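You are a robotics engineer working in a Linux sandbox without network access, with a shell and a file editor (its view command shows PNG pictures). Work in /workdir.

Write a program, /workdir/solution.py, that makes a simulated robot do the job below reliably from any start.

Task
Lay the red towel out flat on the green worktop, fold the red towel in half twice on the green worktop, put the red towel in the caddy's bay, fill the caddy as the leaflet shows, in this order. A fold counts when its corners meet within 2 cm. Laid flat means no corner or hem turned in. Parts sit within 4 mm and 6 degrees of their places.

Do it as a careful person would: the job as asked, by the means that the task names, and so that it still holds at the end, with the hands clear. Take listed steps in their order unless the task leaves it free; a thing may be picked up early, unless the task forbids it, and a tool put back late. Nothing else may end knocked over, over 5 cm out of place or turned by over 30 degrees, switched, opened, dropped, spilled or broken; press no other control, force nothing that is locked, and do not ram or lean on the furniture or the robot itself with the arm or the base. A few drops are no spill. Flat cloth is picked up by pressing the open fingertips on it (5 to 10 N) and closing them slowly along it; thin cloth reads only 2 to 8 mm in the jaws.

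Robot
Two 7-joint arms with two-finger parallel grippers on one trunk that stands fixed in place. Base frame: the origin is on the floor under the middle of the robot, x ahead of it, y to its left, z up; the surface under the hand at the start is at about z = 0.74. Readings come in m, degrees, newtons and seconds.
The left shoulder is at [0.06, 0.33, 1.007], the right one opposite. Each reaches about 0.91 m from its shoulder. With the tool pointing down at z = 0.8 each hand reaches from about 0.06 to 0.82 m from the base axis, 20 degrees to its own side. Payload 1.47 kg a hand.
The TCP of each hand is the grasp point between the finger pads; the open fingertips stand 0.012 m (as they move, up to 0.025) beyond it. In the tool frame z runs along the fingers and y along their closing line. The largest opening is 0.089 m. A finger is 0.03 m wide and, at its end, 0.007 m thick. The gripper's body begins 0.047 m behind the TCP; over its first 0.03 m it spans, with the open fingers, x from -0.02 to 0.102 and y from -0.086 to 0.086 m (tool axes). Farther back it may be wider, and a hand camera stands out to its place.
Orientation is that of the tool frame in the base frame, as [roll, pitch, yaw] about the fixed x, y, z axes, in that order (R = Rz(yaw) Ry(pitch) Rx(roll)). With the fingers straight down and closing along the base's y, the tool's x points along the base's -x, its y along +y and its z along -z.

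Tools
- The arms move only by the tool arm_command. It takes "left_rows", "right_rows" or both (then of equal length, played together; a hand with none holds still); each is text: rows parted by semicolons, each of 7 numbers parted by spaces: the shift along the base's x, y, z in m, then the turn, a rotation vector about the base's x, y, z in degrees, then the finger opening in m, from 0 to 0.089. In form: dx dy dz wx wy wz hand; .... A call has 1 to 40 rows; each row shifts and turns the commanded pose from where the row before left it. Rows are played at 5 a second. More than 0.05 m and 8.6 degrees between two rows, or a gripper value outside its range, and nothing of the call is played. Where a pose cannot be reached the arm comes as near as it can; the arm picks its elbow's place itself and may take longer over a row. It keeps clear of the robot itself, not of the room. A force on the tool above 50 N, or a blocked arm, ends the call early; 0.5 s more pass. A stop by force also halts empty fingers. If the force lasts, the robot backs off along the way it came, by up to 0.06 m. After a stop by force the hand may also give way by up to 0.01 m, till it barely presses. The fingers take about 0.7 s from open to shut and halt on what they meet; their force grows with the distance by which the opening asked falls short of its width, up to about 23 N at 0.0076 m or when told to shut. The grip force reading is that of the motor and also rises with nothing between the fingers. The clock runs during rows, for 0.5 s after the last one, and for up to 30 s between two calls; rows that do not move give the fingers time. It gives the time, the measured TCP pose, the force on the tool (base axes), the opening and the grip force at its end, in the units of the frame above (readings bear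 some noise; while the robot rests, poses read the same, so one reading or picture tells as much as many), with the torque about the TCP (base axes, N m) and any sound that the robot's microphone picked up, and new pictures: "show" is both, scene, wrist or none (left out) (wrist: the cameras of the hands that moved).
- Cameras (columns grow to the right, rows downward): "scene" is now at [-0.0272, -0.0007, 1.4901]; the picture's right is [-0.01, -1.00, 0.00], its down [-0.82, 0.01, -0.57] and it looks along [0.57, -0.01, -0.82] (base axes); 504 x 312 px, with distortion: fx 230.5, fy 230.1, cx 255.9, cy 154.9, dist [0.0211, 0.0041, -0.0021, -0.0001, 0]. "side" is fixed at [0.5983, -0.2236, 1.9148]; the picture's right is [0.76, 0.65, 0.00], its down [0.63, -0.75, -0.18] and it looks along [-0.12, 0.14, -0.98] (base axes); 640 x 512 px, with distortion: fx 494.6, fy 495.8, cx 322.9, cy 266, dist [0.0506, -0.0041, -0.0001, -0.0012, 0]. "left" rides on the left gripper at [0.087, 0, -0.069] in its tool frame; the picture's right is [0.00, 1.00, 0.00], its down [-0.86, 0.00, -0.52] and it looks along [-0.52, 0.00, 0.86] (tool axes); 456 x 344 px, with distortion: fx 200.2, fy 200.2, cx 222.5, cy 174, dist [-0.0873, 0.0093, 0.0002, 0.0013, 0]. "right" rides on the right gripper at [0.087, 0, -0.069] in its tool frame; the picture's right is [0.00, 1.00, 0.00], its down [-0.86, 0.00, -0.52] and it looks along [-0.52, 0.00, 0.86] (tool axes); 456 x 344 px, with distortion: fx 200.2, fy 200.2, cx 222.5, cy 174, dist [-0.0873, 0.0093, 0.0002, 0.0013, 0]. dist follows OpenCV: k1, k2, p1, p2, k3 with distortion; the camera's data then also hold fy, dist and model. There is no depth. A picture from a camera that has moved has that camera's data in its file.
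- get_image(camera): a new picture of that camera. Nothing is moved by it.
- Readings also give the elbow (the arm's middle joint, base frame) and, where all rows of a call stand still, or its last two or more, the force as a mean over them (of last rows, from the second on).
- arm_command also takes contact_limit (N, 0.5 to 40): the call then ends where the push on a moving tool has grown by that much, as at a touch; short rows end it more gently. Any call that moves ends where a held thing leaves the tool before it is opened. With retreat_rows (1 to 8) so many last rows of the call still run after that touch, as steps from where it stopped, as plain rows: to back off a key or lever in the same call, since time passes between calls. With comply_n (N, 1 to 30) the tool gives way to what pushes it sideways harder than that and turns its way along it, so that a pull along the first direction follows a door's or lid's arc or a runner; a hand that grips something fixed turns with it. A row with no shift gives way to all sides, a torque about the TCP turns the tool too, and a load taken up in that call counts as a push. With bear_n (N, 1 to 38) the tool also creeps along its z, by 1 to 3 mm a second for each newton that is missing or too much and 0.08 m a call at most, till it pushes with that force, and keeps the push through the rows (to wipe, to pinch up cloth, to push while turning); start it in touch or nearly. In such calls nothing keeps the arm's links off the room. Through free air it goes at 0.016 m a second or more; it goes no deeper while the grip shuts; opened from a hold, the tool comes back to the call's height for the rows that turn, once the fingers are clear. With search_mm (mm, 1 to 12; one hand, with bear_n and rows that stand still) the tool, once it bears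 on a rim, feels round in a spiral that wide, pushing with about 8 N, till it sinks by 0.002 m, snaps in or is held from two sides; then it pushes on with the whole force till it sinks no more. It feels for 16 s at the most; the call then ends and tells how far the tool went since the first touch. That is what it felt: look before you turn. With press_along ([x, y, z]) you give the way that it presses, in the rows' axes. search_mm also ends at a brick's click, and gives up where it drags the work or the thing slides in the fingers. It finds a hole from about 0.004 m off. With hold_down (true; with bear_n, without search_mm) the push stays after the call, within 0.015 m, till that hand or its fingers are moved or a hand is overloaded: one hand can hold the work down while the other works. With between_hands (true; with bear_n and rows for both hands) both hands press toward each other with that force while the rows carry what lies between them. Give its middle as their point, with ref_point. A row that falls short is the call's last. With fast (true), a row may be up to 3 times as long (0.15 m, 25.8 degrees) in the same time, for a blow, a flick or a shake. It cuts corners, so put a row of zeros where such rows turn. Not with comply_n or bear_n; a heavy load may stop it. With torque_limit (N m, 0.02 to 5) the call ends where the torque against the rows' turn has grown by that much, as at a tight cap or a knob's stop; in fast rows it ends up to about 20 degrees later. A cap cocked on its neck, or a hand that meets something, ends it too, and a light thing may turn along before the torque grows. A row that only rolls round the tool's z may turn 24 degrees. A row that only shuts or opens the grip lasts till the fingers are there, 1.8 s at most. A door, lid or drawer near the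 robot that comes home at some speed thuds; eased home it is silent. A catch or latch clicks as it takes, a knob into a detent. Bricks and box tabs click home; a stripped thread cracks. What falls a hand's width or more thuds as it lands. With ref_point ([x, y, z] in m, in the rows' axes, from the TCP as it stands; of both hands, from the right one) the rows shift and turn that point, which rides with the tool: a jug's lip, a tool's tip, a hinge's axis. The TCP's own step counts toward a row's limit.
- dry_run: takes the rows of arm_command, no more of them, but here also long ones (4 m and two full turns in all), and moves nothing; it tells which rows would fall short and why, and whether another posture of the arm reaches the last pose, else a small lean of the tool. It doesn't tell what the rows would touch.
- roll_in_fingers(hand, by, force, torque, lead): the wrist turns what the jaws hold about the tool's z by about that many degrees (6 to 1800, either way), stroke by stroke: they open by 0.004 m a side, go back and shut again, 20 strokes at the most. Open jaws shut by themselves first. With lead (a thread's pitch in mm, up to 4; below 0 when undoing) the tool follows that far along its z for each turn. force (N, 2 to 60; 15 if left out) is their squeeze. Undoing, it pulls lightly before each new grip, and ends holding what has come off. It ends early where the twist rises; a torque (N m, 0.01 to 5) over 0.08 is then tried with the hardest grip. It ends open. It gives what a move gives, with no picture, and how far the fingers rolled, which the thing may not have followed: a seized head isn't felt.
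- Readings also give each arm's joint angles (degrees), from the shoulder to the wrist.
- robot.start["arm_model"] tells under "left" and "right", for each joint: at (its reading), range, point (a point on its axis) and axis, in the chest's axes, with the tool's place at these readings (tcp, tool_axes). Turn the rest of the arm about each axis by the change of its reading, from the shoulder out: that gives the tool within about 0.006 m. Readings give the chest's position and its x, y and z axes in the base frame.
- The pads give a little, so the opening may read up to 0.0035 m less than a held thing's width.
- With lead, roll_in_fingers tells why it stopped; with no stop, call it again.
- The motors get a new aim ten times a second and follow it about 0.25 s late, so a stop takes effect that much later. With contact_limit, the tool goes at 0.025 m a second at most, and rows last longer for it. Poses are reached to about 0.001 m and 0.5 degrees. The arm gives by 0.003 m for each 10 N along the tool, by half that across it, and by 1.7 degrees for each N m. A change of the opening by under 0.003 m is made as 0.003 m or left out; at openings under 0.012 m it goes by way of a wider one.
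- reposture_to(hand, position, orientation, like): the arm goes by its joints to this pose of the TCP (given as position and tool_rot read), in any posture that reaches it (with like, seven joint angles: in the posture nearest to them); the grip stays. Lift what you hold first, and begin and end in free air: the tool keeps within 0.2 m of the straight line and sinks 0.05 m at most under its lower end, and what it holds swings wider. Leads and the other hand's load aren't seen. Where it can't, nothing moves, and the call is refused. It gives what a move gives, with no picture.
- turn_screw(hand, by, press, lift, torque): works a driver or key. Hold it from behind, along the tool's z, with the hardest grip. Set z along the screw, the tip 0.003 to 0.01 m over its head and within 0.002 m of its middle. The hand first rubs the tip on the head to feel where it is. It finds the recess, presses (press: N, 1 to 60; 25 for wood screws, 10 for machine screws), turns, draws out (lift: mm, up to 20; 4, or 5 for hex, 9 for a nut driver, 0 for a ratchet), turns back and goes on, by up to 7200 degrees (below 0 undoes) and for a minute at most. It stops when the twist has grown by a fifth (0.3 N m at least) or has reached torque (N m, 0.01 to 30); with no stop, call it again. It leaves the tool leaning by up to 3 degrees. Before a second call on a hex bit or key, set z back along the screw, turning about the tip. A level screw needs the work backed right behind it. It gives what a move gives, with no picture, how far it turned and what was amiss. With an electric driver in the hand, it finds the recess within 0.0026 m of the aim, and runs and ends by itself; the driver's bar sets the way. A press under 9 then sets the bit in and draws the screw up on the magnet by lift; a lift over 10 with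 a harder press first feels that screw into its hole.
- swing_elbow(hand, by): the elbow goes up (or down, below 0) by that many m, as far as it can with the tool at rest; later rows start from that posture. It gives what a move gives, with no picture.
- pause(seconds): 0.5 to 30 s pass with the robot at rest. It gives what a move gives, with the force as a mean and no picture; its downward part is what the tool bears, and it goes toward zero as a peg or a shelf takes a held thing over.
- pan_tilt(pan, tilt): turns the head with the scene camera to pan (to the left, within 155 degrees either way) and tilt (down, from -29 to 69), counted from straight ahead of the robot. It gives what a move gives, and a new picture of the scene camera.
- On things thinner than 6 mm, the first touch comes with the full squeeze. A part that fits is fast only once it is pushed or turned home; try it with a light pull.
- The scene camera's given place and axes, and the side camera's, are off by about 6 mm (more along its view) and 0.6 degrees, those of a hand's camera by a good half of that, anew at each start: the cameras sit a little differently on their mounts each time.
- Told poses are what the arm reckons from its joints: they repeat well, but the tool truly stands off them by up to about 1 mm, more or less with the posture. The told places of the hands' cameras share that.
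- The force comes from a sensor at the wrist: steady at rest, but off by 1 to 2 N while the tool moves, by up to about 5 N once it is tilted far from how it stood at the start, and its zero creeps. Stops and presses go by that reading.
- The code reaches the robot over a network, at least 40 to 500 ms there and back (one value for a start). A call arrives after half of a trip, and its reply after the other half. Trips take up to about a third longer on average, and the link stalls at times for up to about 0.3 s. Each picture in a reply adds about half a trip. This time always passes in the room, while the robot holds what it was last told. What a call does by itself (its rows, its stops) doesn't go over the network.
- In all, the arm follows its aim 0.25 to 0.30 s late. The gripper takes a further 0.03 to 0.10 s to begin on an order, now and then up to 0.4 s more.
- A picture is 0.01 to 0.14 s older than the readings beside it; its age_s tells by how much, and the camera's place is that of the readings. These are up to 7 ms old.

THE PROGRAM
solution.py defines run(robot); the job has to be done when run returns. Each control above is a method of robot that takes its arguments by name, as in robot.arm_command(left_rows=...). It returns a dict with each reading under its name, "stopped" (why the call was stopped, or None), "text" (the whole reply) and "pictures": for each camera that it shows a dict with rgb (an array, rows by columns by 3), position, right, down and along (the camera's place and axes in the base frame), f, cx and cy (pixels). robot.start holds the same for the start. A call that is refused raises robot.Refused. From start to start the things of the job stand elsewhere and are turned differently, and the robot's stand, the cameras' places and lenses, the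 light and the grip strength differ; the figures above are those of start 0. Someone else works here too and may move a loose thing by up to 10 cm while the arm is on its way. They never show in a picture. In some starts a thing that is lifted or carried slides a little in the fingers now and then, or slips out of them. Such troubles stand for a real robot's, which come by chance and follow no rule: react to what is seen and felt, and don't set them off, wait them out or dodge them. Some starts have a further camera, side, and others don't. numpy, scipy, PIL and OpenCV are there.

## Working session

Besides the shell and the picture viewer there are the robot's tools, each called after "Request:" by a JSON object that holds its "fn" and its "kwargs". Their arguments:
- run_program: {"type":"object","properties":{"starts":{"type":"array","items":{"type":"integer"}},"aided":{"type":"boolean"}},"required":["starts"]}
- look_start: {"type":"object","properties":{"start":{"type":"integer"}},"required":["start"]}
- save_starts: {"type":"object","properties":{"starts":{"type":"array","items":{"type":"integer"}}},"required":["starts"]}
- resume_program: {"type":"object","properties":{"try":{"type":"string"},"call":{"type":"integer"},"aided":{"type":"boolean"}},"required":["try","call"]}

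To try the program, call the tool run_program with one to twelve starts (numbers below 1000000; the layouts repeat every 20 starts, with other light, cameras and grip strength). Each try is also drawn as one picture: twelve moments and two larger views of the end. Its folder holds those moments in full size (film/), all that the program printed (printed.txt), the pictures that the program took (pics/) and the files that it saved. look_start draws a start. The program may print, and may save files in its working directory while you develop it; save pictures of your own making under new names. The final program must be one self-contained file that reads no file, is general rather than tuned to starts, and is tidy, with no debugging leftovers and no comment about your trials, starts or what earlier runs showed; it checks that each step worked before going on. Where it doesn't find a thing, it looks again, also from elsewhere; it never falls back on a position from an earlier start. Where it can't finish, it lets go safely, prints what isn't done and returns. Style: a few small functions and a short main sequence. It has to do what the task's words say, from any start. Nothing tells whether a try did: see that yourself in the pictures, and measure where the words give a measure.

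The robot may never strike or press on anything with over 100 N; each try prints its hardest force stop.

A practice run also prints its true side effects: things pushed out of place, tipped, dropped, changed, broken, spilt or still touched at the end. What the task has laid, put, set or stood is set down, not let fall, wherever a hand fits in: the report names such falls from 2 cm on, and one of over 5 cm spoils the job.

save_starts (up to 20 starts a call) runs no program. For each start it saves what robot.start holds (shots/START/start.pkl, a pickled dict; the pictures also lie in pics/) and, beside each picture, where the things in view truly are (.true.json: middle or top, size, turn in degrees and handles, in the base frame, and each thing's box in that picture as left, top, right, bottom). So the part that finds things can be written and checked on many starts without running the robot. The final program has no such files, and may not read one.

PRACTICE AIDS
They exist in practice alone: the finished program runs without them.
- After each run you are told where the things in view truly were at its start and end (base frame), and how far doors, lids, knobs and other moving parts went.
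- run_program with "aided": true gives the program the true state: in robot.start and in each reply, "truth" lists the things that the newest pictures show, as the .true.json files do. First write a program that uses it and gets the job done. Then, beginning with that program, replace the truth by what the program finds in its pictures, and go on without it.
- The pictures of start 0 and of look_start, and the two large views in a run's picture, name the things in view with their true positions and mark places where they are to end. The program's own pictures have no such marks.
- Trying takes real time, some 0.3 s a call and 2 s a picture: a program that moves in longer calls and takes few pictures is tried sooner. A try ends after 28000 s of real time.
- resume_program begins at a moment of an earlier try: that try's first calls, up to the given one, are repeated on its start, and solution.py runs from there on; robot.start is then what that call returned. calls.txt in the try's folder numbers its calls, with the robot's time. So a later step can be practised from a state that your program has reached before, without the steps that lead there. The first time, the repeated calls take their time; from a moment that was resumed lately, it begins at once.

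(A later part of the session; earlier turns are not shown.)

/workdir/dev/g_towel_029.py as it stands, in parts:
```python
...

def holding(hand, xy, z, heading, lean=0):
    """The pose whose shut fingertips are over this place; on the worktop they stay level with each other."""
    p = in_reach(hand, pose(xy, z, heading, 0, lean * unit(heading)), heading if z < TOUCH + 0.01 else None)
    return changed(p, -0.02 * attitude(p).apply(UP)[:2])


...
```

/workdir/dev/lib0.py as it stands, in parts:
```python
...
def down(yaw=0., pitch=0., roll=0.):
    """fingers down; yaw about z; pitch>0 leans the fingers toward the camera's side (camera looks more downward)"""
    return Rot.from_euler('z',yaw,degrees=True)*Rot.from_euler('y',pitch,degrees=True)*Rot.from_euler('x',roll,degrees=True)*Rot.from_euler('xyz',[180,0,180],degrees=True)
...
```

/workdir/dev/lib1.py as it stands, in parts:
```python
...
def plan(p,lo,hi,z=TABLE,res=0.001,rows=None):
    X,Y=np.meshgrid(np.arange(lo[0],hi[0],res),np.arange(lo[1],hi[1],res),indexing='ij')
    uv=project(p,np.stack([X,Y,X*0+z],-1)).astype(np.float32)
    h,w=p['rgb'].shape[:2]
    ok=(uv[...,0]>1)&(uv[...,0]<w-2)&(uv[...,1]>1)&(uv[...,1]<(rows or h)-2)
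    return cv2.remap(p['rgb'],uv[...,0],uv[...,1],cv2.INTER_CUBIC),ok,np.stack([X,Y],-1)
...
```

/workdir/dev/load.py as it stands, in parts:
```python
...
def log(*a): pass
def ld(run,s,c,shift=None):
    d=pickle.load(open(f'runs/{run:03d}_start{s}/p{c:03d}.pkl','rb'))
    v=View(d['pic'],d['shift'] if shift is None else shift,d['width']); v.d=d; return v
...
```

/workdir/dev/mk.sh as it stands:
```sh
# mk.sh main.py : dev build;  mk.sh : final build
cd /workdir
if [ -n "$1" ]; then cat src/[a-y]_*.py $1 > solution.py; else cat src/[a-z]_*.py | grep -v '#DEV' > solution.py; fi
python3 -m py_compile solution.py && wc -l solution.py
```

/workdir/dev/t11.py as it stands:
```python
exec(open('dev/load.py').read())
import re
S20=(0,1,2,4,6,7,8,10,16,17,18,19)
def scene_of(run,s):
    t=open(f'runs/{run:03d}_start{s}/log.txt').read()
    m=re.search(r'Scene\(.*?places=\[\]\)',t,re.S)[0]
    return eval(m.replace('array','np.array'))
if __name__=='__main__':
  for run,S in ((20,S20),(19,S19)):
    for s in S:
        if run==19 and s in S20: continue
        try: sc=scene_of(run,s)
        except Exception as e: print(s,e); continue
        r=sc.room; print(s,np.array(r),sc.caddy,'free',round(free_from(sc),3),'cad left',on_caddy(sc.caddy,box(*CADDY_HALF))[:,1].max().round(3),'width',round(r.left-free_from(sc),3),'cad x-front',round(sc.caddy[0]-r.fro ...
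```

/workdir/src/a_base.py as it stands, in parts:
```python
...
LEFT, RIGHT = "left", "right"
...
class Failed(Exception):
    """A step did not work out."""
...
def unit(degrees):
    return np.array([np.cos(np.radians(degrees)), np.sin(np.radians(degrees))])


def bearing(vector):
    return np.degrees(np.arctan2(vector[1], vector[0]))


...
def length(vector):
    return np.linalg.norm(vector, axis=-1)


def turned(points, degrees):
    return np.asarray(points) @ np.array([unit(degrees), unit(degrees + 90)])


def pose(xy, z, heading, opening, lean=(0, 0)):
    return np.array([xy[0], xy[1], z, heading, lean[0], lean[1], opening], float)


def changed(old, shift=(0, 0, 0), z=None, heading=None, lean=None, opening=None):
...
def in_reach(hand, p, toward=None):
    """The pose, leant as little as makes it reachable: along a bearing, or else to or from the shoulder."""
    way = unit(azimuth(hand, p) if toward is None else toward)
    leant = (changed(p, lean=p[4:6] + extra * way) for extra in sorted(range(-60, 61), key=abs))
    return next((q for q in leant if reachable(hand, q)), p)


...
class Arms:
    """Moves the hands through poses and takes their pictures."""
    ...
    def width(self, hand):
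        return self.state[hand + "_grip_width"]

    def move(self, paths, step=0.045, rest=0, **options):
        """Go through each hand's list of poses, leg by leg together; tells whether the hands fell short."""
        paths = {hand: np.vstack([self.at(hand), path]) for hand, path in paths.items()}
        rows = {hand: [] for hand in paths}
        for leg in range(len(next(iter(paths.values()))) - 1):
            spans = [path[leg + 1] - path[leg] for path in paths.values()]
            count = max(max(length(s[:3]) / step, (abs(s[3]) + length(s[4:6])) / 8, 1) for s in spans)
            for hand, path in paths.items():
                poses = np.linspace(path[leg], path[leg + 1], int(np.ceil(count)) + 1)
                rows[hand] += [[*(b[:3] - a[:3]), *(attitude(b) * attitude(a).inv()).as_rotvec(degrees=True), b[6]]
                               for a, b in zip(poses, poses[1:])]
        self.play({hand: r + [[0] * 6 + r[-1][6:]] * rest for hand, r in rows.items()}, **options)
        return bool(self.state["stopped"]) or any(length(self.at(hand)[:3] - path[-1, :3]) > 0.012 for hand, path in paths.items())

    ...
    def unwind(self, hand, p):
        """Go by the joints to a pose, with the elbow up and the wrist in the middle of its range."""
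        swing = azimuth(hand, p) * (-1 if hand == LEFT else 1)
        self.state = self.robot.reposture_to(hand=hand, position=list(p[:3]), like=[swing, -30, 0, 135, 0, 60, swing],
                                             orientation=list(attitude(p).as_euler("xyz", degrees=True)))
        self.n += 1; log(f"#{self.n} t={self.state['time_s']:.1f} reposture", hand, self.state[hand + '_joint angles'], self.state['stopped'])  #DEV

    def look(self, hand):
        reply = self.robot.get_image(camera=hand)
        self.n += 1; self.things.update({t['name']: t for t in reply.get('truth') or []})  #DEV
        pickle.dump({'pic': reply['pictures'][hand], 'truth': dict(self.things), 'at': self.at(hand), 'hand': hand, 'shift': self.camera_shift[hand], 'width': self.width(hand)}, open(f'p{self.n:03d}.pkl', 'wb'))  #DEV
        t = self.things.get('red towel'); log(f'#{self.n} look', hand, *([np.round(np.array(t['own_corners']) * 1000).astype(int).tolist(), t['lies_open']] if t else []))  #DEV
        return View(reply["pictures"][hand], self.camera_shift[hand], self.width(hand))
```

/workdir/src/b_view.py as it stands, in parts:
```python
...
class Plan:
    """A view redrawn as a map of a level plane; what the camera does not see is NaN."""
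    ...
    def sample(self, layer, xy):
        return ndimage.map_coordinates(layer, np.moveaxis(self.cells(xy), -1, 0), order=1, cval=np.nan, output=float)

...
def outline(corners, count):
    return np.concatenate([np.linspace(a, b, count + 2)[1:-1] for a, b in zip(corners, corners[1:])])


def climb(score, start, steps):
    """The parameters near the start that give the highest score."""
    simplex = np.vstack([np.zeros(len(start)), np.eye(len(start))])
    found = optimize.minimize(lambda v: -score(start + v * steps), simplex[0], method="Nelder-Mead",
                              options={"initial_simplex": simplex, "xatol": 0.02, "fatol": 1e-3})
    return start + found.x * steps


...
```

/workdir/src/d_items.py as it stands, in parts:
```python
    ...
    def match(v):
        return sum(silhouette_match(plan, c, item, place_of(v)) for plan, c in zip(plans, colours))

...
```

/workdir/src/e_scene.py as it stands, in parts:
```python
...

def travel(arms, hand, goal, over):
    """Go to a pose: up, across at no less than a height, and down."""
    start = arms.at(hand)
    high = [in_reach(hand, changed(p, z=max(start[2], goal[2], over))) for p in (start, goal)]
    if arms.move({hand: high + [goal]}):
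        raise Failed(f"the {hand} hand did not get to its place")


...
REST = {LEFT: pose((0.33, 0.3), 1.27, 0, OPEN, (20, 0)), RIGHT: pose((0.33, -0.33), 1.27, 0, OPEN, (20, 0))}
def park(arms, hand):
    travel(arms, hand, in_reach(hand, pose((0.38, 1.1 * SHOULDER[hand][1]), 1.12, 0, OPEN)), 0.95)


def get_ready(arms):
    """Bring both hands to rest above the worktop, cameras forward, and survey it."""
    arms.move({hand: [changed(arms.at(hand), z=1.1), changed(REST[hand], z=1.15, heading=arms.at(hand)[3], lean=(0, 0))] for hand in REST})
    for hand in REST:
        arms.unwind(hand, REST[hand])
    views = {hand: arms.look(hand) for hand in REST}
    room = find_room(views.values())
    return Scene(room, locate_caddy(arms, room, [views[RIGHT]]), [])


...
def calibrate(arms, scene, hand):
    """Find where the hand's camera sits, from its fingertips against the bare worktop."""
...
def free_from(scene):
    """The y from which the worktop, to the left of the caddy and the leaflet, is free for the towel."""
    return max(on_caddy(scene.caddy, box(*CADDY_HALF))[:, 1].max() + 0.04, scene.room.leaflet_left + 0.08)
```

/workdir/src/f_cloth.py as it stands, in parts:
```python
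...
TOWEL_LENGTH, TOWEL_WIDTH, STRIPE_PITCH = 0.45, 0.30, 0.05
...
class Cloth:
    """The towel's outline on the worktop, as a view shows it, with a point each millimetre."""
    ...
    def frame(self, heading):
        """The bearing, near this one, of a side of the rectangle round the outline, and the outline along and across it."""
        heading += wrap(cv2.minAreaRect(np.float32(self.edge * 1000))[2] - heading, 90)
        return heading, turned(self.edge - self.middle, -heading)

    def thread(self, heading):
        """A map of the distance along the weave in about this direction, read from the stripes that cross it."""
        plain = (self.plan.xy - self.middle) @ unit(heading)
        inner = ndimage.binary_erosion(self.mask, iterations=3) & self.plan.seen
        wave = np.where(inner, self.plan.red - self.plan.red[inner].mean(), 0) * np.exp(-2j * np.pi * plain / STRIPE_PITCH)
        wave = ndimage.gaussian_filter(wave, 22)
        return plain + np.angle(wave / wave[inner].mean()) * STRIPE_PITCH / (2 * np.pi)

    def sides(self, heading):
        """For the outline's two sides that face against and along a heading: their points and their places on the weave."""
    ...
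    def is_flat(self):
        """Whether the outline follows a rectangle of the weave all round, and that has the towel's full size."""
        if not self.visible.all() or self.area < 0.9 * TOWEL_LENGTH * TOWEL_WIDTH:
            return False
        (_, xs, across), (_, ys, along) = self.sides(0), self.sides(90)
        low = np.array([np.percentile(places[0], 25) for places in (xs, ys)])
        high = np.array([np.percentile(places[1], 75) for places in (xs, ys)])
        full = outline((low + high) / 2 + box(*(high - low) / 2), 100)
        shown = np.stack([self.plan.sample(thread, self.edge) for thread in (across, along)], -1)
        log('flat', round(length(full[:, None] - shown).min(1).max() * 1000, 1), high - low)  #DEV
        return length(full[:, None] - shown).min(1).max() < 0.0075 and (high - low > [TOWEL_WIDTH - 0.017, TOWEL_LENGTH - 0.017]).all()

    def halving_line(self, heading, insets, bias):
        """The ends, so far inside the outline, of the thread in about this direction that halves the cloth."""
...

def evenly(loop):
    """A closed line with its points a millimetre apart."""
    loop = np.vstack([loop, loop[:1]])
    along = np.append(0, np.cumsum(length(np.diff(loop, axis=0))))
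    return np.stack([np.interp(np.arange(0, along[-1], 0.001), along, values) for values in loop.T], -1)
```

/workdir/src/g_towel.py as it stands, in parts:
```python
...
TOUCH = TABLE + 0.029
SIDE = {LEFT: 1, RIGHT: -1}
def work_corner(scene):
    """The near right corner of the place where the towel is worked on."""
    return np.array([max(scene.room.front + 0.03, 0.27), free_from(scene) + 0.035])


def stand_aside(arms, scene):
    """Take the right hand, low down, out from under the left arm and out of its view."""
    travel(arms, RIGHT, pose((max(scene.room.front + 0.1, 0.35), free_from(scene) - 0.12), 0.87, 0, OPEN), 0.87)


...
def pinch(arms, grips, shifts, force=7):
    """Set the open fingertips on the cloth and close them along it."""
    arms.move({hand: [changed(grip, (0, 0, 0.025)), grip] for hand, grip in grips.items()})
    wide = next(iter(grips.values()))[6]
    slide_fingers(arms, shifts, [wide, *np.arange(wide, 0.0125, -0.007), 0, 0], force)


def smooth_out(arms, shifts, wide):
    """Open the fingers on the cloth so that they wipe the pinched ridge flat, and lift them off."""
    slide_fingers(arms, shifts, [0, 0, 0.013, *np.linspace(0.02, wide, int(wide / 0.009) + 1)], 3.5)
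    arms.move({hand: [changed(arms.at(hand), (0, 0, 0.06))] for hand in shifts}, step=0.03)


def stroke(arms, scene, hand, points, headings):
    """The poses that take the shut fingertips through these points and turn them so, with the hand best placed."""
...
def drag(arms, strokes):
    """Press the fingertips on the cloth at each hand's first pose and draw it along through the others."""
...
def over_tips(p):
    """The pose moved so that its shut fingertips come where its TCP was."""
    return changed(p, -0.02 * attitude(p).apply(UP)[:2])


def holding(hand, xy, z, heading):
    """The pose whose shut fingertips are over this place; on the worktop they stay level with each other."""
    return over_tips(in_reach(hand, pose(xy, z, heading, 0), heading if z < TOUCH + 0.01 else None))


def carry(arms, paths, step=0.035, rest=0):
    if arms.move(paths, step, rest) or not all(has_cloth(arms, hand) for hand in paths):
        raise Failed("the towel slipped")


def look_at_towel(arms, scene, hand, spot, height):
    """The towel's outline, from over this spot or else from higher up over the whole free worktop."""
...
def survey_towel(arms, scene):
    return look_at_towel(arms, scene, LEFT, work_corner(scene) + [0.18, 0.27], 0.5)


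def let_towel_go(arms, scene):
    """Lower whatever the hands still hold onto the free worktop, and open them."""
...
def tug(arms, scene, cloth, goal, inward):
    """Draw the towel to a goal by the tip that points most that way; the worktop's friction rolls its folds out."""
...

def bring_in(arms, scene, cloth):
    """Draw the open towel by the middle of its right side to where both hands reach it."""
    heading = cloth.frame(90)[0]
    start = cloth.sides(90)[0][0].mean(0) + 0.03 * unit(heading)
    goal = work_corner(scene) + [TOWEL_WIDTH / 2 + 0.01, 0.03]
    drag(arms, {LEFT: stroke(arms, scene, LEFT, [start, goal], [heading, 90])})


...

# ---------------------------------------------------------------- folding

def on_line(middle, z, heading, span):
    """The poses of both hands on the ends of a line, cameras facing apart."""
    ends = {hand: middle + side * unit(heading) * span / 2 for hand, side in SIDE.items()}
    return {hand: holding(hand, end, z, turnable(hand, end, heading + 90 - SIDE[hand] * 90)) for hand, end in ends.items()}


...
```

View /workdir/view/a.png

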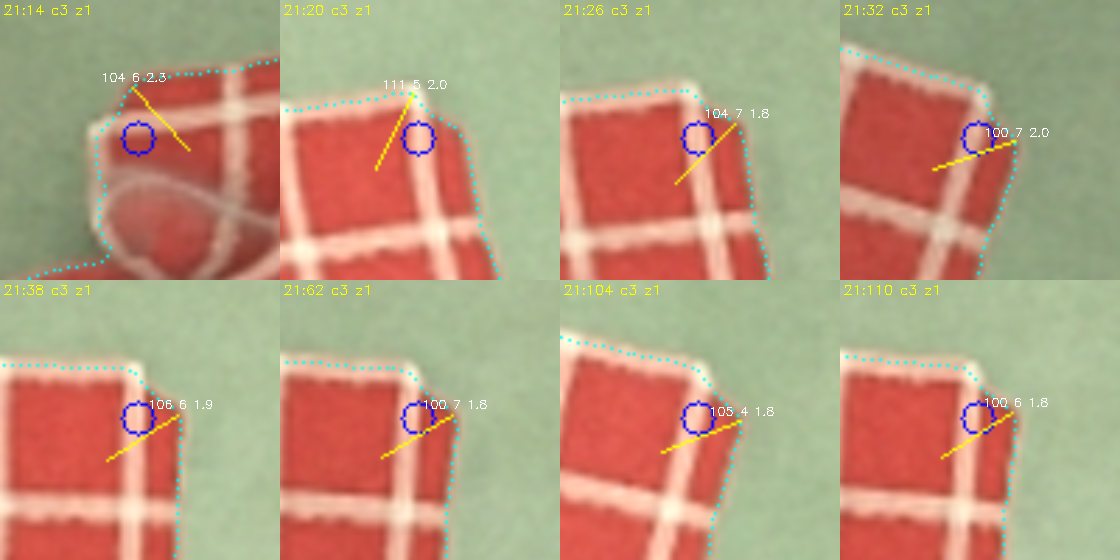

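```bash
cd /workdir; tail -22 runs/031_start29/log.txt | cut -c1-250; grep snap runs/034_start20/log.txt runs/035_start20/log.txt| cut -c1-150 | head -8
```

```text
#85 t=227.6 (4.2) L [0.35  0.187 1.145] [ 0 20  0] F[0.5, -0.9, 0.3] w0.0885 j[ 142   63 -146  127   35   89  -10] 
#86 look left [[265, -19, 741], [557, 17, 742], [507, 446, 741], [216, 412, 741]] 1.0
draw 0.13 Tip(xy=array([0.555, 0.015]), inward=np.float64(142.4416286071812), angle=np.float64(92.20879116166975), blunt=np.float64(0.003010446652382251), bent=np.float64(0.000306413542222116), askew=np.float64(0.33398399204358953))
#87 t=229.8 swing left [-0.171 -0.172  0.173] [-0.184 -0.037  0.231] None
#88 t=234.8 (5.0) L [0.531 0.035 0.81 ] [-37   0   0] F[0.1, 0.0, 0.4] w0.0 j[ 165  -44 -124  104  -43   56   22] 
#89 t=236.0 swing left [0.227 0.016 0.192] [ 0.213 -0.006  0.208] None
#90 t=237.2 (1.2) L [0.531 0.033 0.774] [-38   0   0] F[0.2, 0.0, 0.6] w0.0 j[ 169  -46 -129  104  -44   52   22] 
#91 t=238.4 swing left [0.236 0.006 0.181] [ 0.224 -0.015  0.196] None
#92 t=241.1 (2.7) L [ 0.576 -0.058  0.766] [-61   0   0] F[-0.7, 1.1, 5.2] w0.0 j[ 176  -74 -110   76  -69   75    6] 
#93 t=242.1 swing left [ 0.289 -0.032  0.063] [ 0.293 -0.027  0.046] None
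#94 t=243.7 (1.6) L [ 0.576 -0.059  0.824] [-61   0   0] F[0.3, -0.1, 0.0] w0.0 j[ 175  -74 -101   75  -71   84    6] 
#95 t=244.7 swing left [ 0.287 -0.028  0.072] [ 0.288 -0.028  0.072] None
#96 t=246.8 (2.1) L [ 0.577 -0.056  1.035] [-61   6  -5] F[0.0, -0.2, 0.1] w0.0 j[175 -60 -89  66 -66  96   3]  left hand out of reach, approached as far as the arm can: row 6 (row 6: joint 1 at its end (1 is at the shoulder); short by 0.03 m
#97 t=247.9 swing left [ 0.255 -0.032  0.15 ] [ 0.252 -0.032  0.155] None
#98 t=249.2 (1.3) L [ 0.578 -0.054  1.075] [-61   9  -7] F[0.3, -0.6, 0.9] w0.0889 j[175 -52 -94  64 -58  92   1]  left hand out of reach, approached as far as the arm can: row 2 (row 2: joint 1 at its end (1 is at the shoulder); short by 0.04 m
#99 t=250.2 swing left [ 0.237 -0.033  0.177] [ 0.237 -0.034  0.177] None
#100 t=251.2 (1.0) L [ 0.579 -0.054  1.09 ] [-61  10  -8] F[0.1, 0.3, 0.6] w0.0889 j[175 -51 -93  63 -58  92   0]  left hand out of reach, approached as far as the arm can: row 1 (row 1: joint 1 at its end (1 is at the shoulder); short by 0.025 
FAILED the left hand did not get to its place
#101 t=252.2 swing left [ 0.234 -0.032  0.181] [ 0.234 -0.032  0.181] None
#102 t=254.0 (1.8) L [ 0.579 -0.054  1.091] [-61  10  -8] F[0.3, 0.1, 0.4] w0.055 j[175 -51 -93  63 -58  92   0] R [ 0.35  -0.238  0.871] [0 0 0] F[-0.3, 0.1, 0.0] w0.055 j[  0 -26  18 158  10  48   9] 
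#103 t=255.1 swing left [ 0.234 -0.032  0.181] [ 0.234 -0.032  0.181] None
#104 t=256.0 (0.9) L [ 0.578 -0.053  1.094] [-61  10  -8] F[0.1, 0.1, 0.3] w0.055 j[175 -51 -93  63 -58  93   0] R [ 0.349 -0.239  0.887] [0 0 0] F[-0.3, 0.1, 0.3] w0.055 j[  0 -28  17 156  10  51   9]  left hand out of reach, approached as far as th
runs/034_start20/log.txt:#7 snap [[521, 22, 784], [528, 25, 768], [500, 454, 764], [499, 452, 764]] 
runs/034_start20/log.txt:#17 snap [[427, 21, 741], [440, 19, 741], [429, 452, 742], [425, 449, 741]] pinched
runs/034_start20/log.txt:#19 snap [[446, -31, 1173], [466, -27, 1171], [493, -14, 777], [504, -17, 780]] hang
runs/034_start20/log.txt:#21 snap [[446, 36, 1117], [466, 40, 1116], [495, 52, 741], [500, 51, 743]] touch
runs/034_start20/log.txt:#23 snap [[447, 231, 912], [467, 235, 909], [494, 52, 742], [498, 52, 743]] laid
runs/034_start20/log.txt:#26 snap [[445, 106, 796], [463, 111, 788], [494, 52, 742], [498, 52, 743]] 
runs/035_start20/log.txt:#7 snap [[608, -184, 814], [626, -180, 808], [634, 242, 764], [626, 242, 767]] hang
runs/035_start20/log.txt:#9 snap [[512, -161, 760], [526, -162, 763], [573, 259, 741], [559, 260, 741]] laid
```

```bash
cd /workdir; grep -E "^#(6[6-9]|7[0-9]|8[0-4]) " runs/031_start29/log.txt | cut -c1-150; grep -c swing runs/031_start*/log.txt; grep -h " L \[" runs/03[01]_start*/log.txt | sed 's/.* L //; s/ R \[.*//' | python3 -c "
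import sys,re,numpy as np
J=[]
for l in sys.stdin:
    m=re.search(r'j\[(.*?)\]',l); J.append([int(x) for x in m[1].split()])
J=np.array(J); print(np.percentile(J,[0,1,5,50,95,98,99,100],axis=0))"
```

```text
#66 t=182.4 (5.1) L [0.349 0.188 1.145] [ 0 20  0] F[0.4, -0.6, 0.5] w0.0889 j[ 102   86 -152  123   58  120  -34] 
#67 look left [[276, 72, 741], [570, 93, 742], [538, 522, 741], [245, 507, 741]] 1.0
#68 t=185.3 swing left [-0.034 -0.289  0.065] [-0.185 -0.036  0.23 ] None
#69 t=189.4 (4.1) L [0.298 0.095 0.81 ] [-39   0   0] F[-0.1, -0.4, -0.1] w0.0 j[148  40 -99 151  54  51 -33] 
#70 t=190.8 swing left [-0.124 -0.141  0.231] [-0.049 -0.064  0.287] None
#71 t=192.0 (1.2) L [0.3   0.096 0.774] [-39   0   0] F[0.3, 0.3, 0.6] w0.0 j[145   7 -98 156  16  25  -6] 
#72 t=195.6 (3.6) L [ 0.269 -0.079  0.766] [-25   0   0] F[-0.1, 1.4, 5.1] w0.0 j[112  28 -48 129  35  37  14] 
#73 t=197.1 (1.5) L [ 0.27  -0.078  0.825] [-25   0   0] F[-0.1, -0.1, 0.3] w0.0 j[119  19 -57 129  23  43  22] 
#74 t=201.1 (4.0) L [0.349 0.185 1.146] [ 0 20  0] F[0.2, -0.6, 0.3] w0.0885 j[100 -57 -30 125 -45 100  69] stopped in row 16 (left hand): the arm was
#75 t=203.2 swing left [0.063 0.213 0.198] [0.032 0.197 0.221] stopped (left hand): the arm was blocked; the commanded pose is now the measured one
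#76 t=204.7 (1.5) L [0.314 0.151 1.195] [-1 20  0] F[0.4, -0.7, 0.4] w0.0885 j[ 93 -46 -22 116 -36 100  68] 
#77 t=206.2 swing left [0.03  0.176 0.238] [-0.04   0.151  0.254] None
#78 t=209.2 (3.0) L [ 0.315 -0.183  1.195] [ 0 20  0] F[0.3, -0.7, 0.9] w0.0885 j[ 76  20  -6  57 -17  96  68] 
#79 look left [[251, -91, 741], [538, -21, 741], [441, 395, 741], [161, 334, 728]] 1.0
#80 t=216.0 (6.8) L [0.424 0.356 0.809] [-29   0   0] F[-0.2, 0.0, 0.3] w0.0 j[ 77 -19 -84 148 -31  38 -10] 
#81 t=217.2 (1.2) L [0.424 0.356 0.775] [-29   0   0] F[0.3, -0.2, 0.1] w0.0 j[  97  -17 -106  149  -33   30  -10] 
#82 t=220.5 (3.3) L [0.489 0.41  0.766] [-34   0   0] F[-0.1, 0.0, 0.7] w0.0 j[ 110  -30 -122  133  -43   38  -14] stopped in row 11 (left hand): the 
#83 t=222.0 swing left [0.099 0.145 0.241] [0.117 0.065 0.266] None
#84 t=223.4 (1.4) L [0.488 0.41  0.826] [-34   0   0] F[0.1, -0.4, 0.1] w0.0 j[ 134   -8 -145  135   -7   39  -39] 
runs/031_start20/log.txt:2
runs/031_start21/log.txt:0
runs/031_start23/log.txt:1
runs/031_start24/log.txt:2
runs/031_start25/log.txt:1
runs/031_start26/log.txt:1
runs/031_start28/log.txt:0
runs/031_start29/log.txt:17
runs/031_start30/log.txt:1
runs/031_start32/log.txt:3
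runs/031_start34/log.txt:2
runs/031_start35/log.txt:2
[[ -58.    -74.   -152.     45.    -71.     21.   -176.  ]
 [ -46.    -46.   -100.54   49.    -35.31   22.   -167.  ]
 [ -24.    -37.85  -36.85   57.    -17.     25.   -106.  ]
 [   7.     12.      5.    120.     -2.     47.      9.  ]
 [  35.     58.     25.    156.     14.85   90.    102.  ]
 [  76.54   63.     29.    167.54   20.     98.    114.  ]
 [ 130.55   66.     36.    172.77   25.     98.    120.77]
 [ 176.     86.     49.    175.     58.    120.    167.  ]]
```

```bash
cd /workdir; grep -E "^#(5[0-9]|6[0-6]) " runs/031_start29/log.txt | cut -c1-130; grep -h -B1 -A1 swing runs/031_start3[25]/log.txt | cut -c1-130
```

```text
#50 t=136.5 (1.2) L [0.488 0.293 0.773] [-23   0   0] F[0.3, 0.3, 0.3] w0.0 j[ 47  18 -40 137  22  32 -34] 
#51 t=140.4 (3.9) L [0.576 0.482 0.766] [-32   0   0] F[-0.3, -1.6, 6.0] w0.0 j[ 14  35 -32 111  28  42 -67] 
#52 t=142.5 (2.1) L [0.576 0.483 0.823] [-32   0   0] F[0.4, 0.2, 0.3] w0.0 j[ 16  28 -36 111  22  48 -63] 
#53 t=147.1 (4.6) L [0.349 0.186 1.145] [ 0 20  0] F[0.3, -0.3, 0.8] w0.0889 j[ 30 -43   2 129  -9  77  33] 
#54 look left [[194, 325, 741], [321, 60, 742], [708, 248, 741], [586, 514, 741]] 1.0
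#55 t=151.5 (4.4) L [0.333 0.088 0.81 ] [-24   0   0] F[0.4, 0.3, 0.2] w0.0 j[ 38  -3   3 150   0  33  17] 
#56 t=152.8 (1.3) L [0.333 0.089 0.773] [-24   0   0] F[0.5, 0.1, 0.2] w0.0 j[ 38   4   3 151   0  25  18] 
#57 t=157.6 (4.8) L [ 0.577 -0.058  0.766] [45  0  0] F[-1.3, 0.5, 5.1] w0.0 j[43 49 -8 79  8 53 78] 
#58 t=159.1 (1.5) L [ 0.576 -0.058  0.824] [45  0  0] F[0.3, -0.1, 0.0] w0.0 j[43 44 -9 78  7 59 78] 
#59 t=163.4 (4.3) L [0.35  0.187 1.145] [ 0 20  0] F[0.2, -0.3, 0.6] w0.0889 j[ 47 -43  -7 129 -18  79  42] 
#60 look left [[310, 4, 741], [593, -86, 741], [726, 318, 741], [450, 417, 741]] 1.0
#61 t=169.0 (5.6) L [0.466 0.383 0.81 ] [-65   0   0] F[0.3, -0.2, 0.5] w0.0 j[  93  -26 -101  138  -39   44  -44] 
#62 t=170.3 swing left [0.059 0.136 0.258] [0.068 0.06  0.283] None
#63 t=171.6 (1.3) L [0.465 0.383 0.774] [-65   0   0] F[-0.2, -0.3, 0.2] w0.0 j[ 115  -18 -125  141  -30   32  -51] 
#64 t=175.8 (4.2) L [0.271 0.483 0.766] [-44   0   0] F[1.5, -0.1, 4.9] w0.0 j[  99   18 -124  169   36   26 -104] 
#65 t=177.3 (1.5) L [0.27  0.481 0.824] [-44   0   0] F[0.4, 0.1, 0.2] w0.0 j[ 105   37 -133  167   37   46 -106] 
#66 t=182.4 (5.1) L [0.349 0.188 1.145] [ 0 20  0] F[0.4, -0.6, 0.5] w0.0889 j[ 102   86 -152  123   58  120  -34] 
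#1 t=1.6 swing right [-0.002 -0.161  0.251] [-0.067 -0.052  0.285] None
#2 t=4.5 (2.9) L [0.33 0.3  1.15] [-180    0    0] F[-0.2, -0.1, 0.1] w0.0887 j[  38  -40  -18  118  -12  100 -158] R [ 0.33 -0.33
--
#34 t=88.8 (5.3) L [0.56  0.522 0.811] [-64   0   0] F[-0.1, -0.5, 0.1] w0.0 j[  22   34  -47  111   33   49 -108] 
#35 t=90.1 swing left [ 0.194 -0.036  0.223] [0.177 0.007 0.239] None
#36 t=91.2 (1.1) L [0.56  0.52  0.774] [-64   0   0] F[-0.2, -0.2, -0.2] w0.0 j[   4   32  -27  113   21   41 -100] 
--
#49 t=127.3 (3.2) R [0.342 0.282 0.83 ] [176   0   0] F[0.0, 0.3, 0.1] w0.05 j[ 39  60  50  64 -44  73 -92] 
#50 t=128.6 swing right [0.187 0.201 0.115] [0.153 0.213 0.14 ] None
#51 t=130.0 (1.4) L [0.599 0.264 0.772] [-4  0  0] F[-0.3, -0.2, 0.3] w0.0496 j[  6  30   1 111  -1  39   4] R [0.344 0.28  0.772]
--
#1 t=1.4 swing right [ 0.006 -0.15   0.257] [-0.007 -0.054  0.293] None
#2 t=4.9 (3.5) L [0.331 0.299 1.149] [-180    0    0] F[0.0, 0.0, 0.1] w0.0888 j[  21  -37   -8  119   -5   98 -167] R [ 0.33  -0.
--
#61 t=167.4 (2.3) L [0.702 0.127 0.77 ] [-3  0  0] F[-0.1, -0.3, 0.0] w0.0502 j[15 54  5 69 -5 57 17] R [0.447 0.139 0.771] [177  
#62 t=168.6 swing right [0.212 0.122 0.17 ] [0.18  0.149 0.184] None
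#63 t=172.9 (4.3) L [0.705 0.127 0.766] [-3  1  0] F[-0.9, -0.3, 7.2] w0.0026 j[15 55  4 68 -5 57 17] R [0.448 0.14  0.765] [177  
```

```bash
cd /workdir; cat dev/load.py; sed -n 1,30p dev/t12.py | cut -c1-220; cat > dev/t24.py <<'E'
exec(open('dev/t12.py').read().split("if __name__=='__main__':\n    ims")[0])
for s,c in {20:45,23:44,24:33,25:56,26:44,28:44,30:44,32:46,34:44,35:57}.items():
    scn=scene_of(31,s); last=None
    for l in open(f'runs/031_start{s}/log.txt'):
        m=re.match(r'#(\d+) look',l)
        if m: last=int(m[1])
        if l.startswith('laid'): break
    v=ld(31,s,last); cl=Cloth(v,scn); C=np.array(v.d['truth']['red towel']['own_corners'])[:,:2]
    ends=cl.halving_line(90,(0.016,0.016),0)
    mids=sorted([(C[0]+C[1])/2,(C[2]+C[3])/2],key=lambda p:p[1]); u=(mids[1]-mids[0])/length(mids[1]-mids[0])
    print(s,[np.round(np.array([(e-m)@turned(u,-90),(e-m)@u])*1000,1).tolist() for e,m in zip(ends,mids)],round(bearing(u),1),np.round(np.array(mids)*1000).astype(int).tolist())
E
python3 dev/t24.py
```

```text
import glob,sys
for f in sorted(glob.glob('src/[a-y]_*.py')): exec(compile(open(f).read(),f,'exec'))
def log(*a): pass
def ld(run,s,c,shift=None):
    d=pickle.load(open(f'runs/{run:03d}_start{s}/p{c:03d}.pkl','rb'))
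    v=View(d['pic'],d['shift'] if shift is None else shift,d['width']); v.d=d; return v
def calls(run,s): return [int(f[-7:-4]) for f in sorted(glob.glob(f'runs/{run:03d}_start{s}/p[0-9]*.pkl'))]
def tile(ims,cols,out='a'):
    H=max(i.shape[0] for i in ims);W=max(i.shape[1] for i in ims)
    ims=[cv2.copyMakeBorder(i,0,H-i.shape[0],0,W-i.shape[1],0) for i in ims]
    while len(ims)%cols: ims.append(ims[0]*0)
    cv2.imwrite('view/'+out+'.png',np.vstack([np.hstack(ims[i:i+cols]) for i in range(0,len(ims),cols)]))
S19=(2,3,5,6,9,11,12,13,14,15,17,18)
exec(open('dev/t11.py').read().split("if __name__")[0])
def draw(cl,view,truth=None,half=0.22,sc=1.0,centre=None,extra=None):
    p=cl.plan; rows,cols=view.pixels(np.dstack([p.xy,np.full(p.xy.shape[:2],p.z)])).astype(np.float32)
    im=cv2.remap(view.picture['rgb'][...,::-1].copy(),cols,rows,cv2.INTER_CUBIC); im[~p.seen]//=3
    c=lambda xy:tuple(np.int32(p.cells(xy[:2])[::-1]).tolist())
    for e in cl.edge[::3]: cv2.circle(im,c(e),0,(255,255,0),-1)
    if truth is not None:
        for i,o in enumerate(np.array(truth)): cv2.circle(im,c(o),6,(255,0,0) if o[2]<0.745 else (255,0,255),1)
    labs=[]
    for t in cl.tips():
        cv2.line(im,c(t.xy),c(t.xy+unit(t.inward)*0.03),(0,255,255),1); labs.append((t.xy,f'{t.angle:.0f} {t.blunt*1000:.0f} {t.bent*1000:.1f}'))
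    if extra: extra(im,c)
    m=np.int32(p.cells(cl.middle if centre is None else centre)); hx,hy=np.int32(np.broadcast_to(half,2)*1000)
    im=cv2.copyMakeBorder(im,400,400,400,400,0)[m[0]+400-hx:m[0]+400+hx,m[1]+400-hy:m[1]+400+hy][::-1,::-1].copy()
    im=cv2.resize(im,None,fx=sc,fy=sc)
    for xy,s in labs:
        q=(np.array([hx,hy])-(p.cells(xy)-m))*sc
        cv2.putText(im,s,(int(q[1])-30,int(q[0])-6),0,0.4,(255,255,255),1)
    return im
if __name__=='__main__':
    ims=[]
    for s in S20:
        sc=scene_of(20,s); cs=calls(20,s)
        vs=[ld(20,s,c) for c in cs]; vs=[v for v in vs if v.d['hand']=='left'][-3:]
        v=vs[0]; cl=Cloth(v,sc); ims.append(draw(cl,v,v.d['truth']['red towel']['own_corners'],0.2))
    tile(ims,4)
20 [[-1.9, 15.0], [-2.9, -13.2]] 89.5 [[464, 20], [468, 452]]
23 [[-0.1, 17.3], [1.6, -14.0]] 89.5 [[463, -26], [466, 409]]
24 [[-5.3, 16.9], [-3.6, -11.9]] 88.9 [[434, 2], [442, 431]]
25 [[-0.9, 14.4], [2.8, -16.0]] 83.0 [[514, -63], [568, 366]]
26 [[-0.6, 12.6], [-2.0, -15.1]] 88.5 [[468, -30], [479, 402]]
28 [[-0.6, 14.8], [1.1, -14.9]] 89.6 [[520, -113], [524, 320]]
30 [[2.4, 16.6], [2.9, -12.2]] 87.2 [[518, 20], [539, 450]]
32 [[1.6, 13.4], [1.3, -14.7]] 87.9 [[462, 58], [477, 490]]
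34 [[-3.8, 16.4], [-2.9, -16.3]] 90.6 [[433, -10], [428, 426]]
35 [[-0.1, 14.1], [0.5, -15.5]] 86.6 [[561, -83], [587, 350]]
```

```bash
cd /workdir
python3 - <<'E'
import re
def sub(f,a,b):
    t=open(f).read(); assert t.count(a)==1,(f,a,t.count(a)); open(f,'w').write(t.replace(a,b))
sub('src/a_base.py','''    def move(self, paths''','''    def twisted(self, hand):
        """Whether the upper arm has rolled so far that the shoulder will soon be at its end."""
        return abs(self.state[hand + "_joint angles"][2]) > 75

    def move(self, paths''')
sub('src/e_scene.py','''def travel(arms, hand, goal, over):
    """Go to a pose: up, across at no less than a height, and down."""
    start = arms.at(hand)
    high = [in_reach(hand, changed(p, z=max(start[2], goal[2], over))) for p in (start, goal)]
    if arms.move({hand: high + [goal]}):
        raise Failed(f"the {hand} hand did not get to its place")
''','''def go_to_rest(arms, hands):
    arms.move({hand: [in_reach(hand, changed(arms.at(hand), z=1.1)), changed(REST[hand], z=1.15, heading=arms.at(hand)[3], lean=(0, 0))]
               for hand in hands})
    for hand in hands:
        arms.unwind(hand, REST[hand])


def travel(arms, hand, goal, over):
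    """Go to a pose: up, across at no less than a height, and down; by way of the rest pose if the arm winds up."""
    def falls_short():
        start = arms.at(hand)
        return arms.move({hand: [in_reach(hand, changed(p, z=max(start[2], goal[2], over))) for p in (start, goal)] + [goal]})

    if falls_short() or arms.twisted(hand):
        log('RECOVER', hand)  #DEV
        go_to_rest(arms, [hand])
        if falls_short():
            raise Failed(f"the {hand} hand did not get to its place")
''')
sub('src/e_scene.py','''    arms.move({hand: [changed(arms.at(hand), z=1.1), changed(REST[hand], z=1.15, heading=arms.at(hand)[3], lean=(0, 0))] for hand in REST})
    for hand in REST:
        arms.unwind(hand, REST[hand])
    views''','''    go_to_rest(arms, REST)
    views''')
sub('src/f_cloth.py','(high - low > [TOWEL_WIDTH - 0.017, TOWEL_LENGTH - 0.017]).all()','(np.sort(high - low) > [TOWEL_WIDTH - 0.017, TOWEL_LENGTH - 0.017]).all()')
sub('src/f_cloth.py','''    def thread(self, heading):''','''    def lengthwise(self):
        """The bearing, from 0 to 180, of the outline's longer sides."""
        heading, local = self.frame(0)
        return (heading + 90 * np.ptp(local, axis=0).argmax()) % 180

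    def thread(self, heading):''')
sub('src/f_cloth.py','''

def evenly(loop):''','''
    def drift(self, view, xy):
        """How far a closer view shows the cloth round a place from where this one does."""
        close = Plan(view, xy - 0.08, xy + 0.08, self.plan.z, 0.002)

        def likeness(shift):
            both = np.array([close.red, self.plan.sample(self.plan.red, close.xy - shift)]).reshape(2, -1)
            return np.corrcoef(both[:, np.isfinite(both).all(0)])[0, 1]

        shift = climb(likeness, np.zeros(2), 0.003)
        log('drift', shift * 1000, round(likeness(shift), 2))  #DEV
        if not likeness(shift) > 0.7:
            raise Failed("the towel has been moved")
        return shift


def evenly(loop):''')
sub('src/g_towel.py','''    return look_at_towel(arms, scene, LEFT, work_corner(scene) + [0.18, 0.27], 0.5)
''','''    """The towel's outline; if the first view cuts it off, from higher up and over that side."""
    spot = work_corner(scene) + [0.18, 0.27]
    cloth = look_at_towel(arms, scene, LEFT, spot, 0.5)
    if cloth.visible.all():
        return cloth
    return look_at_towel(arms, scene, LEFT, spot + 0.07 * unit(bearing(cloth.edge[~cloth.visible].mean(0) - spot)), 0.56)
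''')
t=open('src/g_towel.py').read()
a=t.index('def bring_in'); b=t.index('# ---------------------------------------------------------------- folding')
t=t[:a]+'''def pull_end(arms, scene, cloth, end, goal):
    """Draw the open towel to a goal by the middle of its right (0) or left (1) end; gives its new outline."""
    heading = cloth.lengthwise()
    start = cloth.sides(heading)[0][end].mean(0) + (0.03, -0.03)[end] * unit(heading)
    drag(arms, {LEFT: stroke(arms, scene, LEFT, [start, goal], [heading, 90])})
    return survey_towel(arms, scene)


def bring_in(arms, scene, cloth):
    """Draw the open towel to where it lies along the worktop and both hands reach it; gives its new outline."""
    goal = work_corner(scene) + [TOWEL_WIDTH / 2 + 0.01, 0.03]
    for _ in range(3):
        if abs(cloth.lengthwise() - 90) > 25 or cloth.middle[1] < goal[1] + 0.25:
            cloth = pull_end(arms, scene, cloth, 1, np.array([goal[0], min(goal[1] + 0.54, scene.room.left - 0.1)]))
        cloth = pull_end(arms, scene, cloth, 0, goal)
        if abs(cloth.lengthwise() - 90) < 8:
            break
    return cloth


def lay_flat(arms, scene):
    """Tug the towel toward each corner of the free worktop in turn till it lies flat; gives its outline."""
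    room = scene.room
    near, far = max(room.front + 0.07, 0.27), min(room.front + 0.4, 0.71)
    right = free_from(scene) + 0.04
    left = min(room.left - 0.1, right + 0.62)
    goals = [((near, right), 55), ((far, left), -125), ((far, right + 0.02), 125), ((near, left), -55)]
    stand_aside(arms, scene)
    cloth = survey_towel(arms, scene)
    for goal, inward in goals * 3:
        tug(arms, scene, cloth, np.array(goal), inward)
        cloth = survey_towel(arms, scene)
        if cloth.is_flat():
            cloth = bring_in(arms, scene, cloth)
            log('laid')  #DEV
            if cloth.is_flat():
                return cloth
    raise Failed("the towel did not come to lie flat")


'''+t[b:]
t=t.replace('''def holding(hand, xy, z, heading):
    """The pose whose shut fingertips are over this place; on the worktop they stay level with each other."""
    return over_tips(in_reach(hand, pose(xy, z, heading, 0), heading if z < TOUCH + 0.01 else None))''','''def holding(hand, xy, z, heading, lean=0):
    """The pose whose shut fingertips are over this place, leant so far to the left of the heading."""
    return over_tips(in_reach(hand, pose(xy, z, heading, 0, lean * unit(heading + 90)), heading if z < TOUCH + 0.01 else None))''')
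open('src/g_towel.py','w').write(t)
E
cat > dev/zf.py <<'E'
import re
TRY,START=map(int,re.findall(r'(\d+)_start(\d+)',os.getcwd())[0])
def corners(arms): return np.array(arms.things['red towel']['own_corners'])
def SNAP(arms,tag=''):
    r=arms.robot.get_image(camera='scene'); arms.n+=1
    cv2.imwrite(f'h{arms.n:03d}.png',r['pictures']['scene']['rgb'][...,::-1])
    for t in r.get('truth') or []:
        if t['name']=='red towel': arms.things['red towel']=t; log(f'#{arms.n} snap',np.round(np.array(t['own_corners'])*1000).astype(int).tolist(),tag)
def pinch_ridge(arms, cloth, grips, widest, force=7):
    for hand, grip in grips.items():
        travel(arms, hand, changed(grip, z=0.92 if hand == LEFT and len(grips) > 1 else 0.83), 0.86)
    arms.move({hand: [changed(grip, z=0.83)] for hand, grip in grips.items()})
    grips = {hand: changed(grip, cloth.drift(arms.look(hand), grip[:2])) for hand, grip in grips.items()}
    log('aim', [np.round(g[:2]*1000,1).tolist() for g in grips.values()])
    todo=dict(grips)
    for aside in (0, 0.003, -0.003):
        pinch(arms, {hand: changed(grip, aside * unit(grip[3] + 90)) for hand, grip in todo.items()}, dict.fromkeys(todo, np.zeros(2)), force)
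        log('pinched', [arms.width(h) for h in todo])
        todo = {hand: grip for hand, grip in todo.items() if not 0.0013 < arms.width(hand) < widest}
        if not todo:
            for h in grips: arms.look(h)
            return
        smooth_out(arms, dict.fromkeys(todo, np.zeros(2)), next(iter(todo.values()))[6])
    raise Failed("the fold line could not be pinched")
def fold1(arms, scene, flat, w=0.058):
    ends = flat.halving_line(90, (0.016, 0.016), 0)
    span, heading = length(ends[1] - ends[0]), bearing(ends[1] - ends[0])
    pinch_ridge(arms, flat, {hand: changed(grip, opening=w) for hand, grip in on_line(ends.mean(0), TOUCH + 0.002, heading, span).items()}, 0.008)
    hang_at, way, half = work_corner(scene) + [0.21, TOWEL_LENGTH / 2], unit(180), 0.15
    path = (0, half + 0.006), (0.015, half - 0.015), (half + 0.02, 0.021), (half + 0.055, 0.003)
    legs = [on_line(ends.mean(0), 0.83, heading, span)] + [on_line(hang_at + way * ahead, TOUCH + up, 90, span) for ahead, up in path]
    carry(arms, {hand: [leg[hand] for leg in legs[:2]] for hand in SIDE}, 0.03, 3)
    SNAP(arms,'F1 hang')
    carry(arms, {hand: [leg[hand] for leg in legs[2:]] for hand in SIDE}, 0.025)
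    arms.move({hand: [changed(legs[-1][hand], way * 0.3 * w, opening=0.6 * w)] for hand in SIDE}, 0.006, 1)
    arms.move({hand: [changed(arms.at(hand), way * 0.01, z=z)] for hand, z in ((LEFT, 0.92), (RIGHT, 0.85))}, 0.025)
    park(arms, RIGHT)
    doubled = look_at_towel(arms, scene, LEFT, work_corner(scene) + [0.1, 0.22], 0.4)
    log('doubled', w)
    return doubled
def fold2(arms, scene, strip, e=0.055, w=0.059, leans=(45,), force=7):
    ends = strip.halving_line(0, (0.016, 0.016), 0)
    heading = bearing(ends[1] - ends[0])
    pinch_ridge(arms, strip, {LEFT: pose(ends[0] + unit(heading) * (e - 0.016), TOUCH + 0.003, heading, w)}, 0.008, force)
    half = TOWEL_LENGTH / 2 - 0.03
    origin = work_corner(scene) + [0.03 + e, 0.0]
    def at(s, z, ln): return holding(LEFT, origin + [0, s], TOUCH + z, 0, -ln)
    for lean in leans:
        here = arms.at(LEFT)
        carry(arms, {LEFT: [changed(here, z=0.88, lean=(0,0)), at(0.1, half + 0.05, 0), at(0, half + 0.05, 0)]}, 0.03, 4)
        SNAP(arms, 'F2 hang')
        carry(arms, {LEFT: [at(0, half + 0.025, 0), at(0.04, half - 0.015, lean / 2), at(0.08, half - 0.05, lean), at(half + 0.02, 0.023, lean), at(half + 0.06, 0.003, lean)]}, 0.025)
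        SNAP(arms, f'F2 laid {lean}')
    here = arms.at(LEFT)
    arms.move({LEFT: [changed(here, (0, 0, 0.005), opening=0.022)]}, rest=2)
    arms.move({LEFT: [changed(here, (0, 0.04, 0.005), opening=0.022), changed(here, (0, 0.05, 0.08), opening=0.022)]}, 0.012)
    stack = look_at_towel(arms, scene, LEFT, origin + [0.02, 0.15], 0.28)
    log('stack', e, w)
    return stack
E
cat > dev/m3.py <<'E'
ORDER=[39,43,44,45,46,48,50,52,54,55,59,69]
def run(robot):
    arms=Arms(robot); k=sorted(ORDER).index(START)
    try:
        scene=get_ready(arms); log(scene)
        for h in REST: calibrate(arms,scene,h)
        c=lay_flat(arms,scene)
        c=fold1(arms,scene,c,(0.058,0.046)[k%2])
        fold2(arms,scene,c,(0.055,0.068,0.08)[k%3],0.059,(45,0,45))
    except Failed as e: print(e); log('FAILED',e); let_towel_go(arms,scene)
E
cat dev/zf.py dev/m3.py > dev/x11.py; sh dev/mk.sh dev/x11.py
python3 - <<'E'
exec(open('dev/t12.py').read().split("if __name__=='__main__':\n    ims")[0])
scn=scene_of(31,20)
far=Cloth(ld(36,20,1),scn); print(far.lengthwise())
v=ld(36,20,5)
import builtins
def log(*a): print(*a)
try: print(far.drift(ld(36,20,1),np.array([0.345,0.236])))
except Failed as e: print(e)
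E
```

```text
1220 solution.py
89.7078628540039
drift [0. 0.] 1.0
[0. 0.]
```

```bash
cd /workdir; sed -i 's/^ORDER=.*/ORDER=[39,43,44,46,48,50,52,54,55,67,69,73]/' dev/m3.py; cat dev/zf.py dev/m3.py > dev/x11.py; sh dev/mk.sh dev/x11.py
```

```text
1220 solution.py
```

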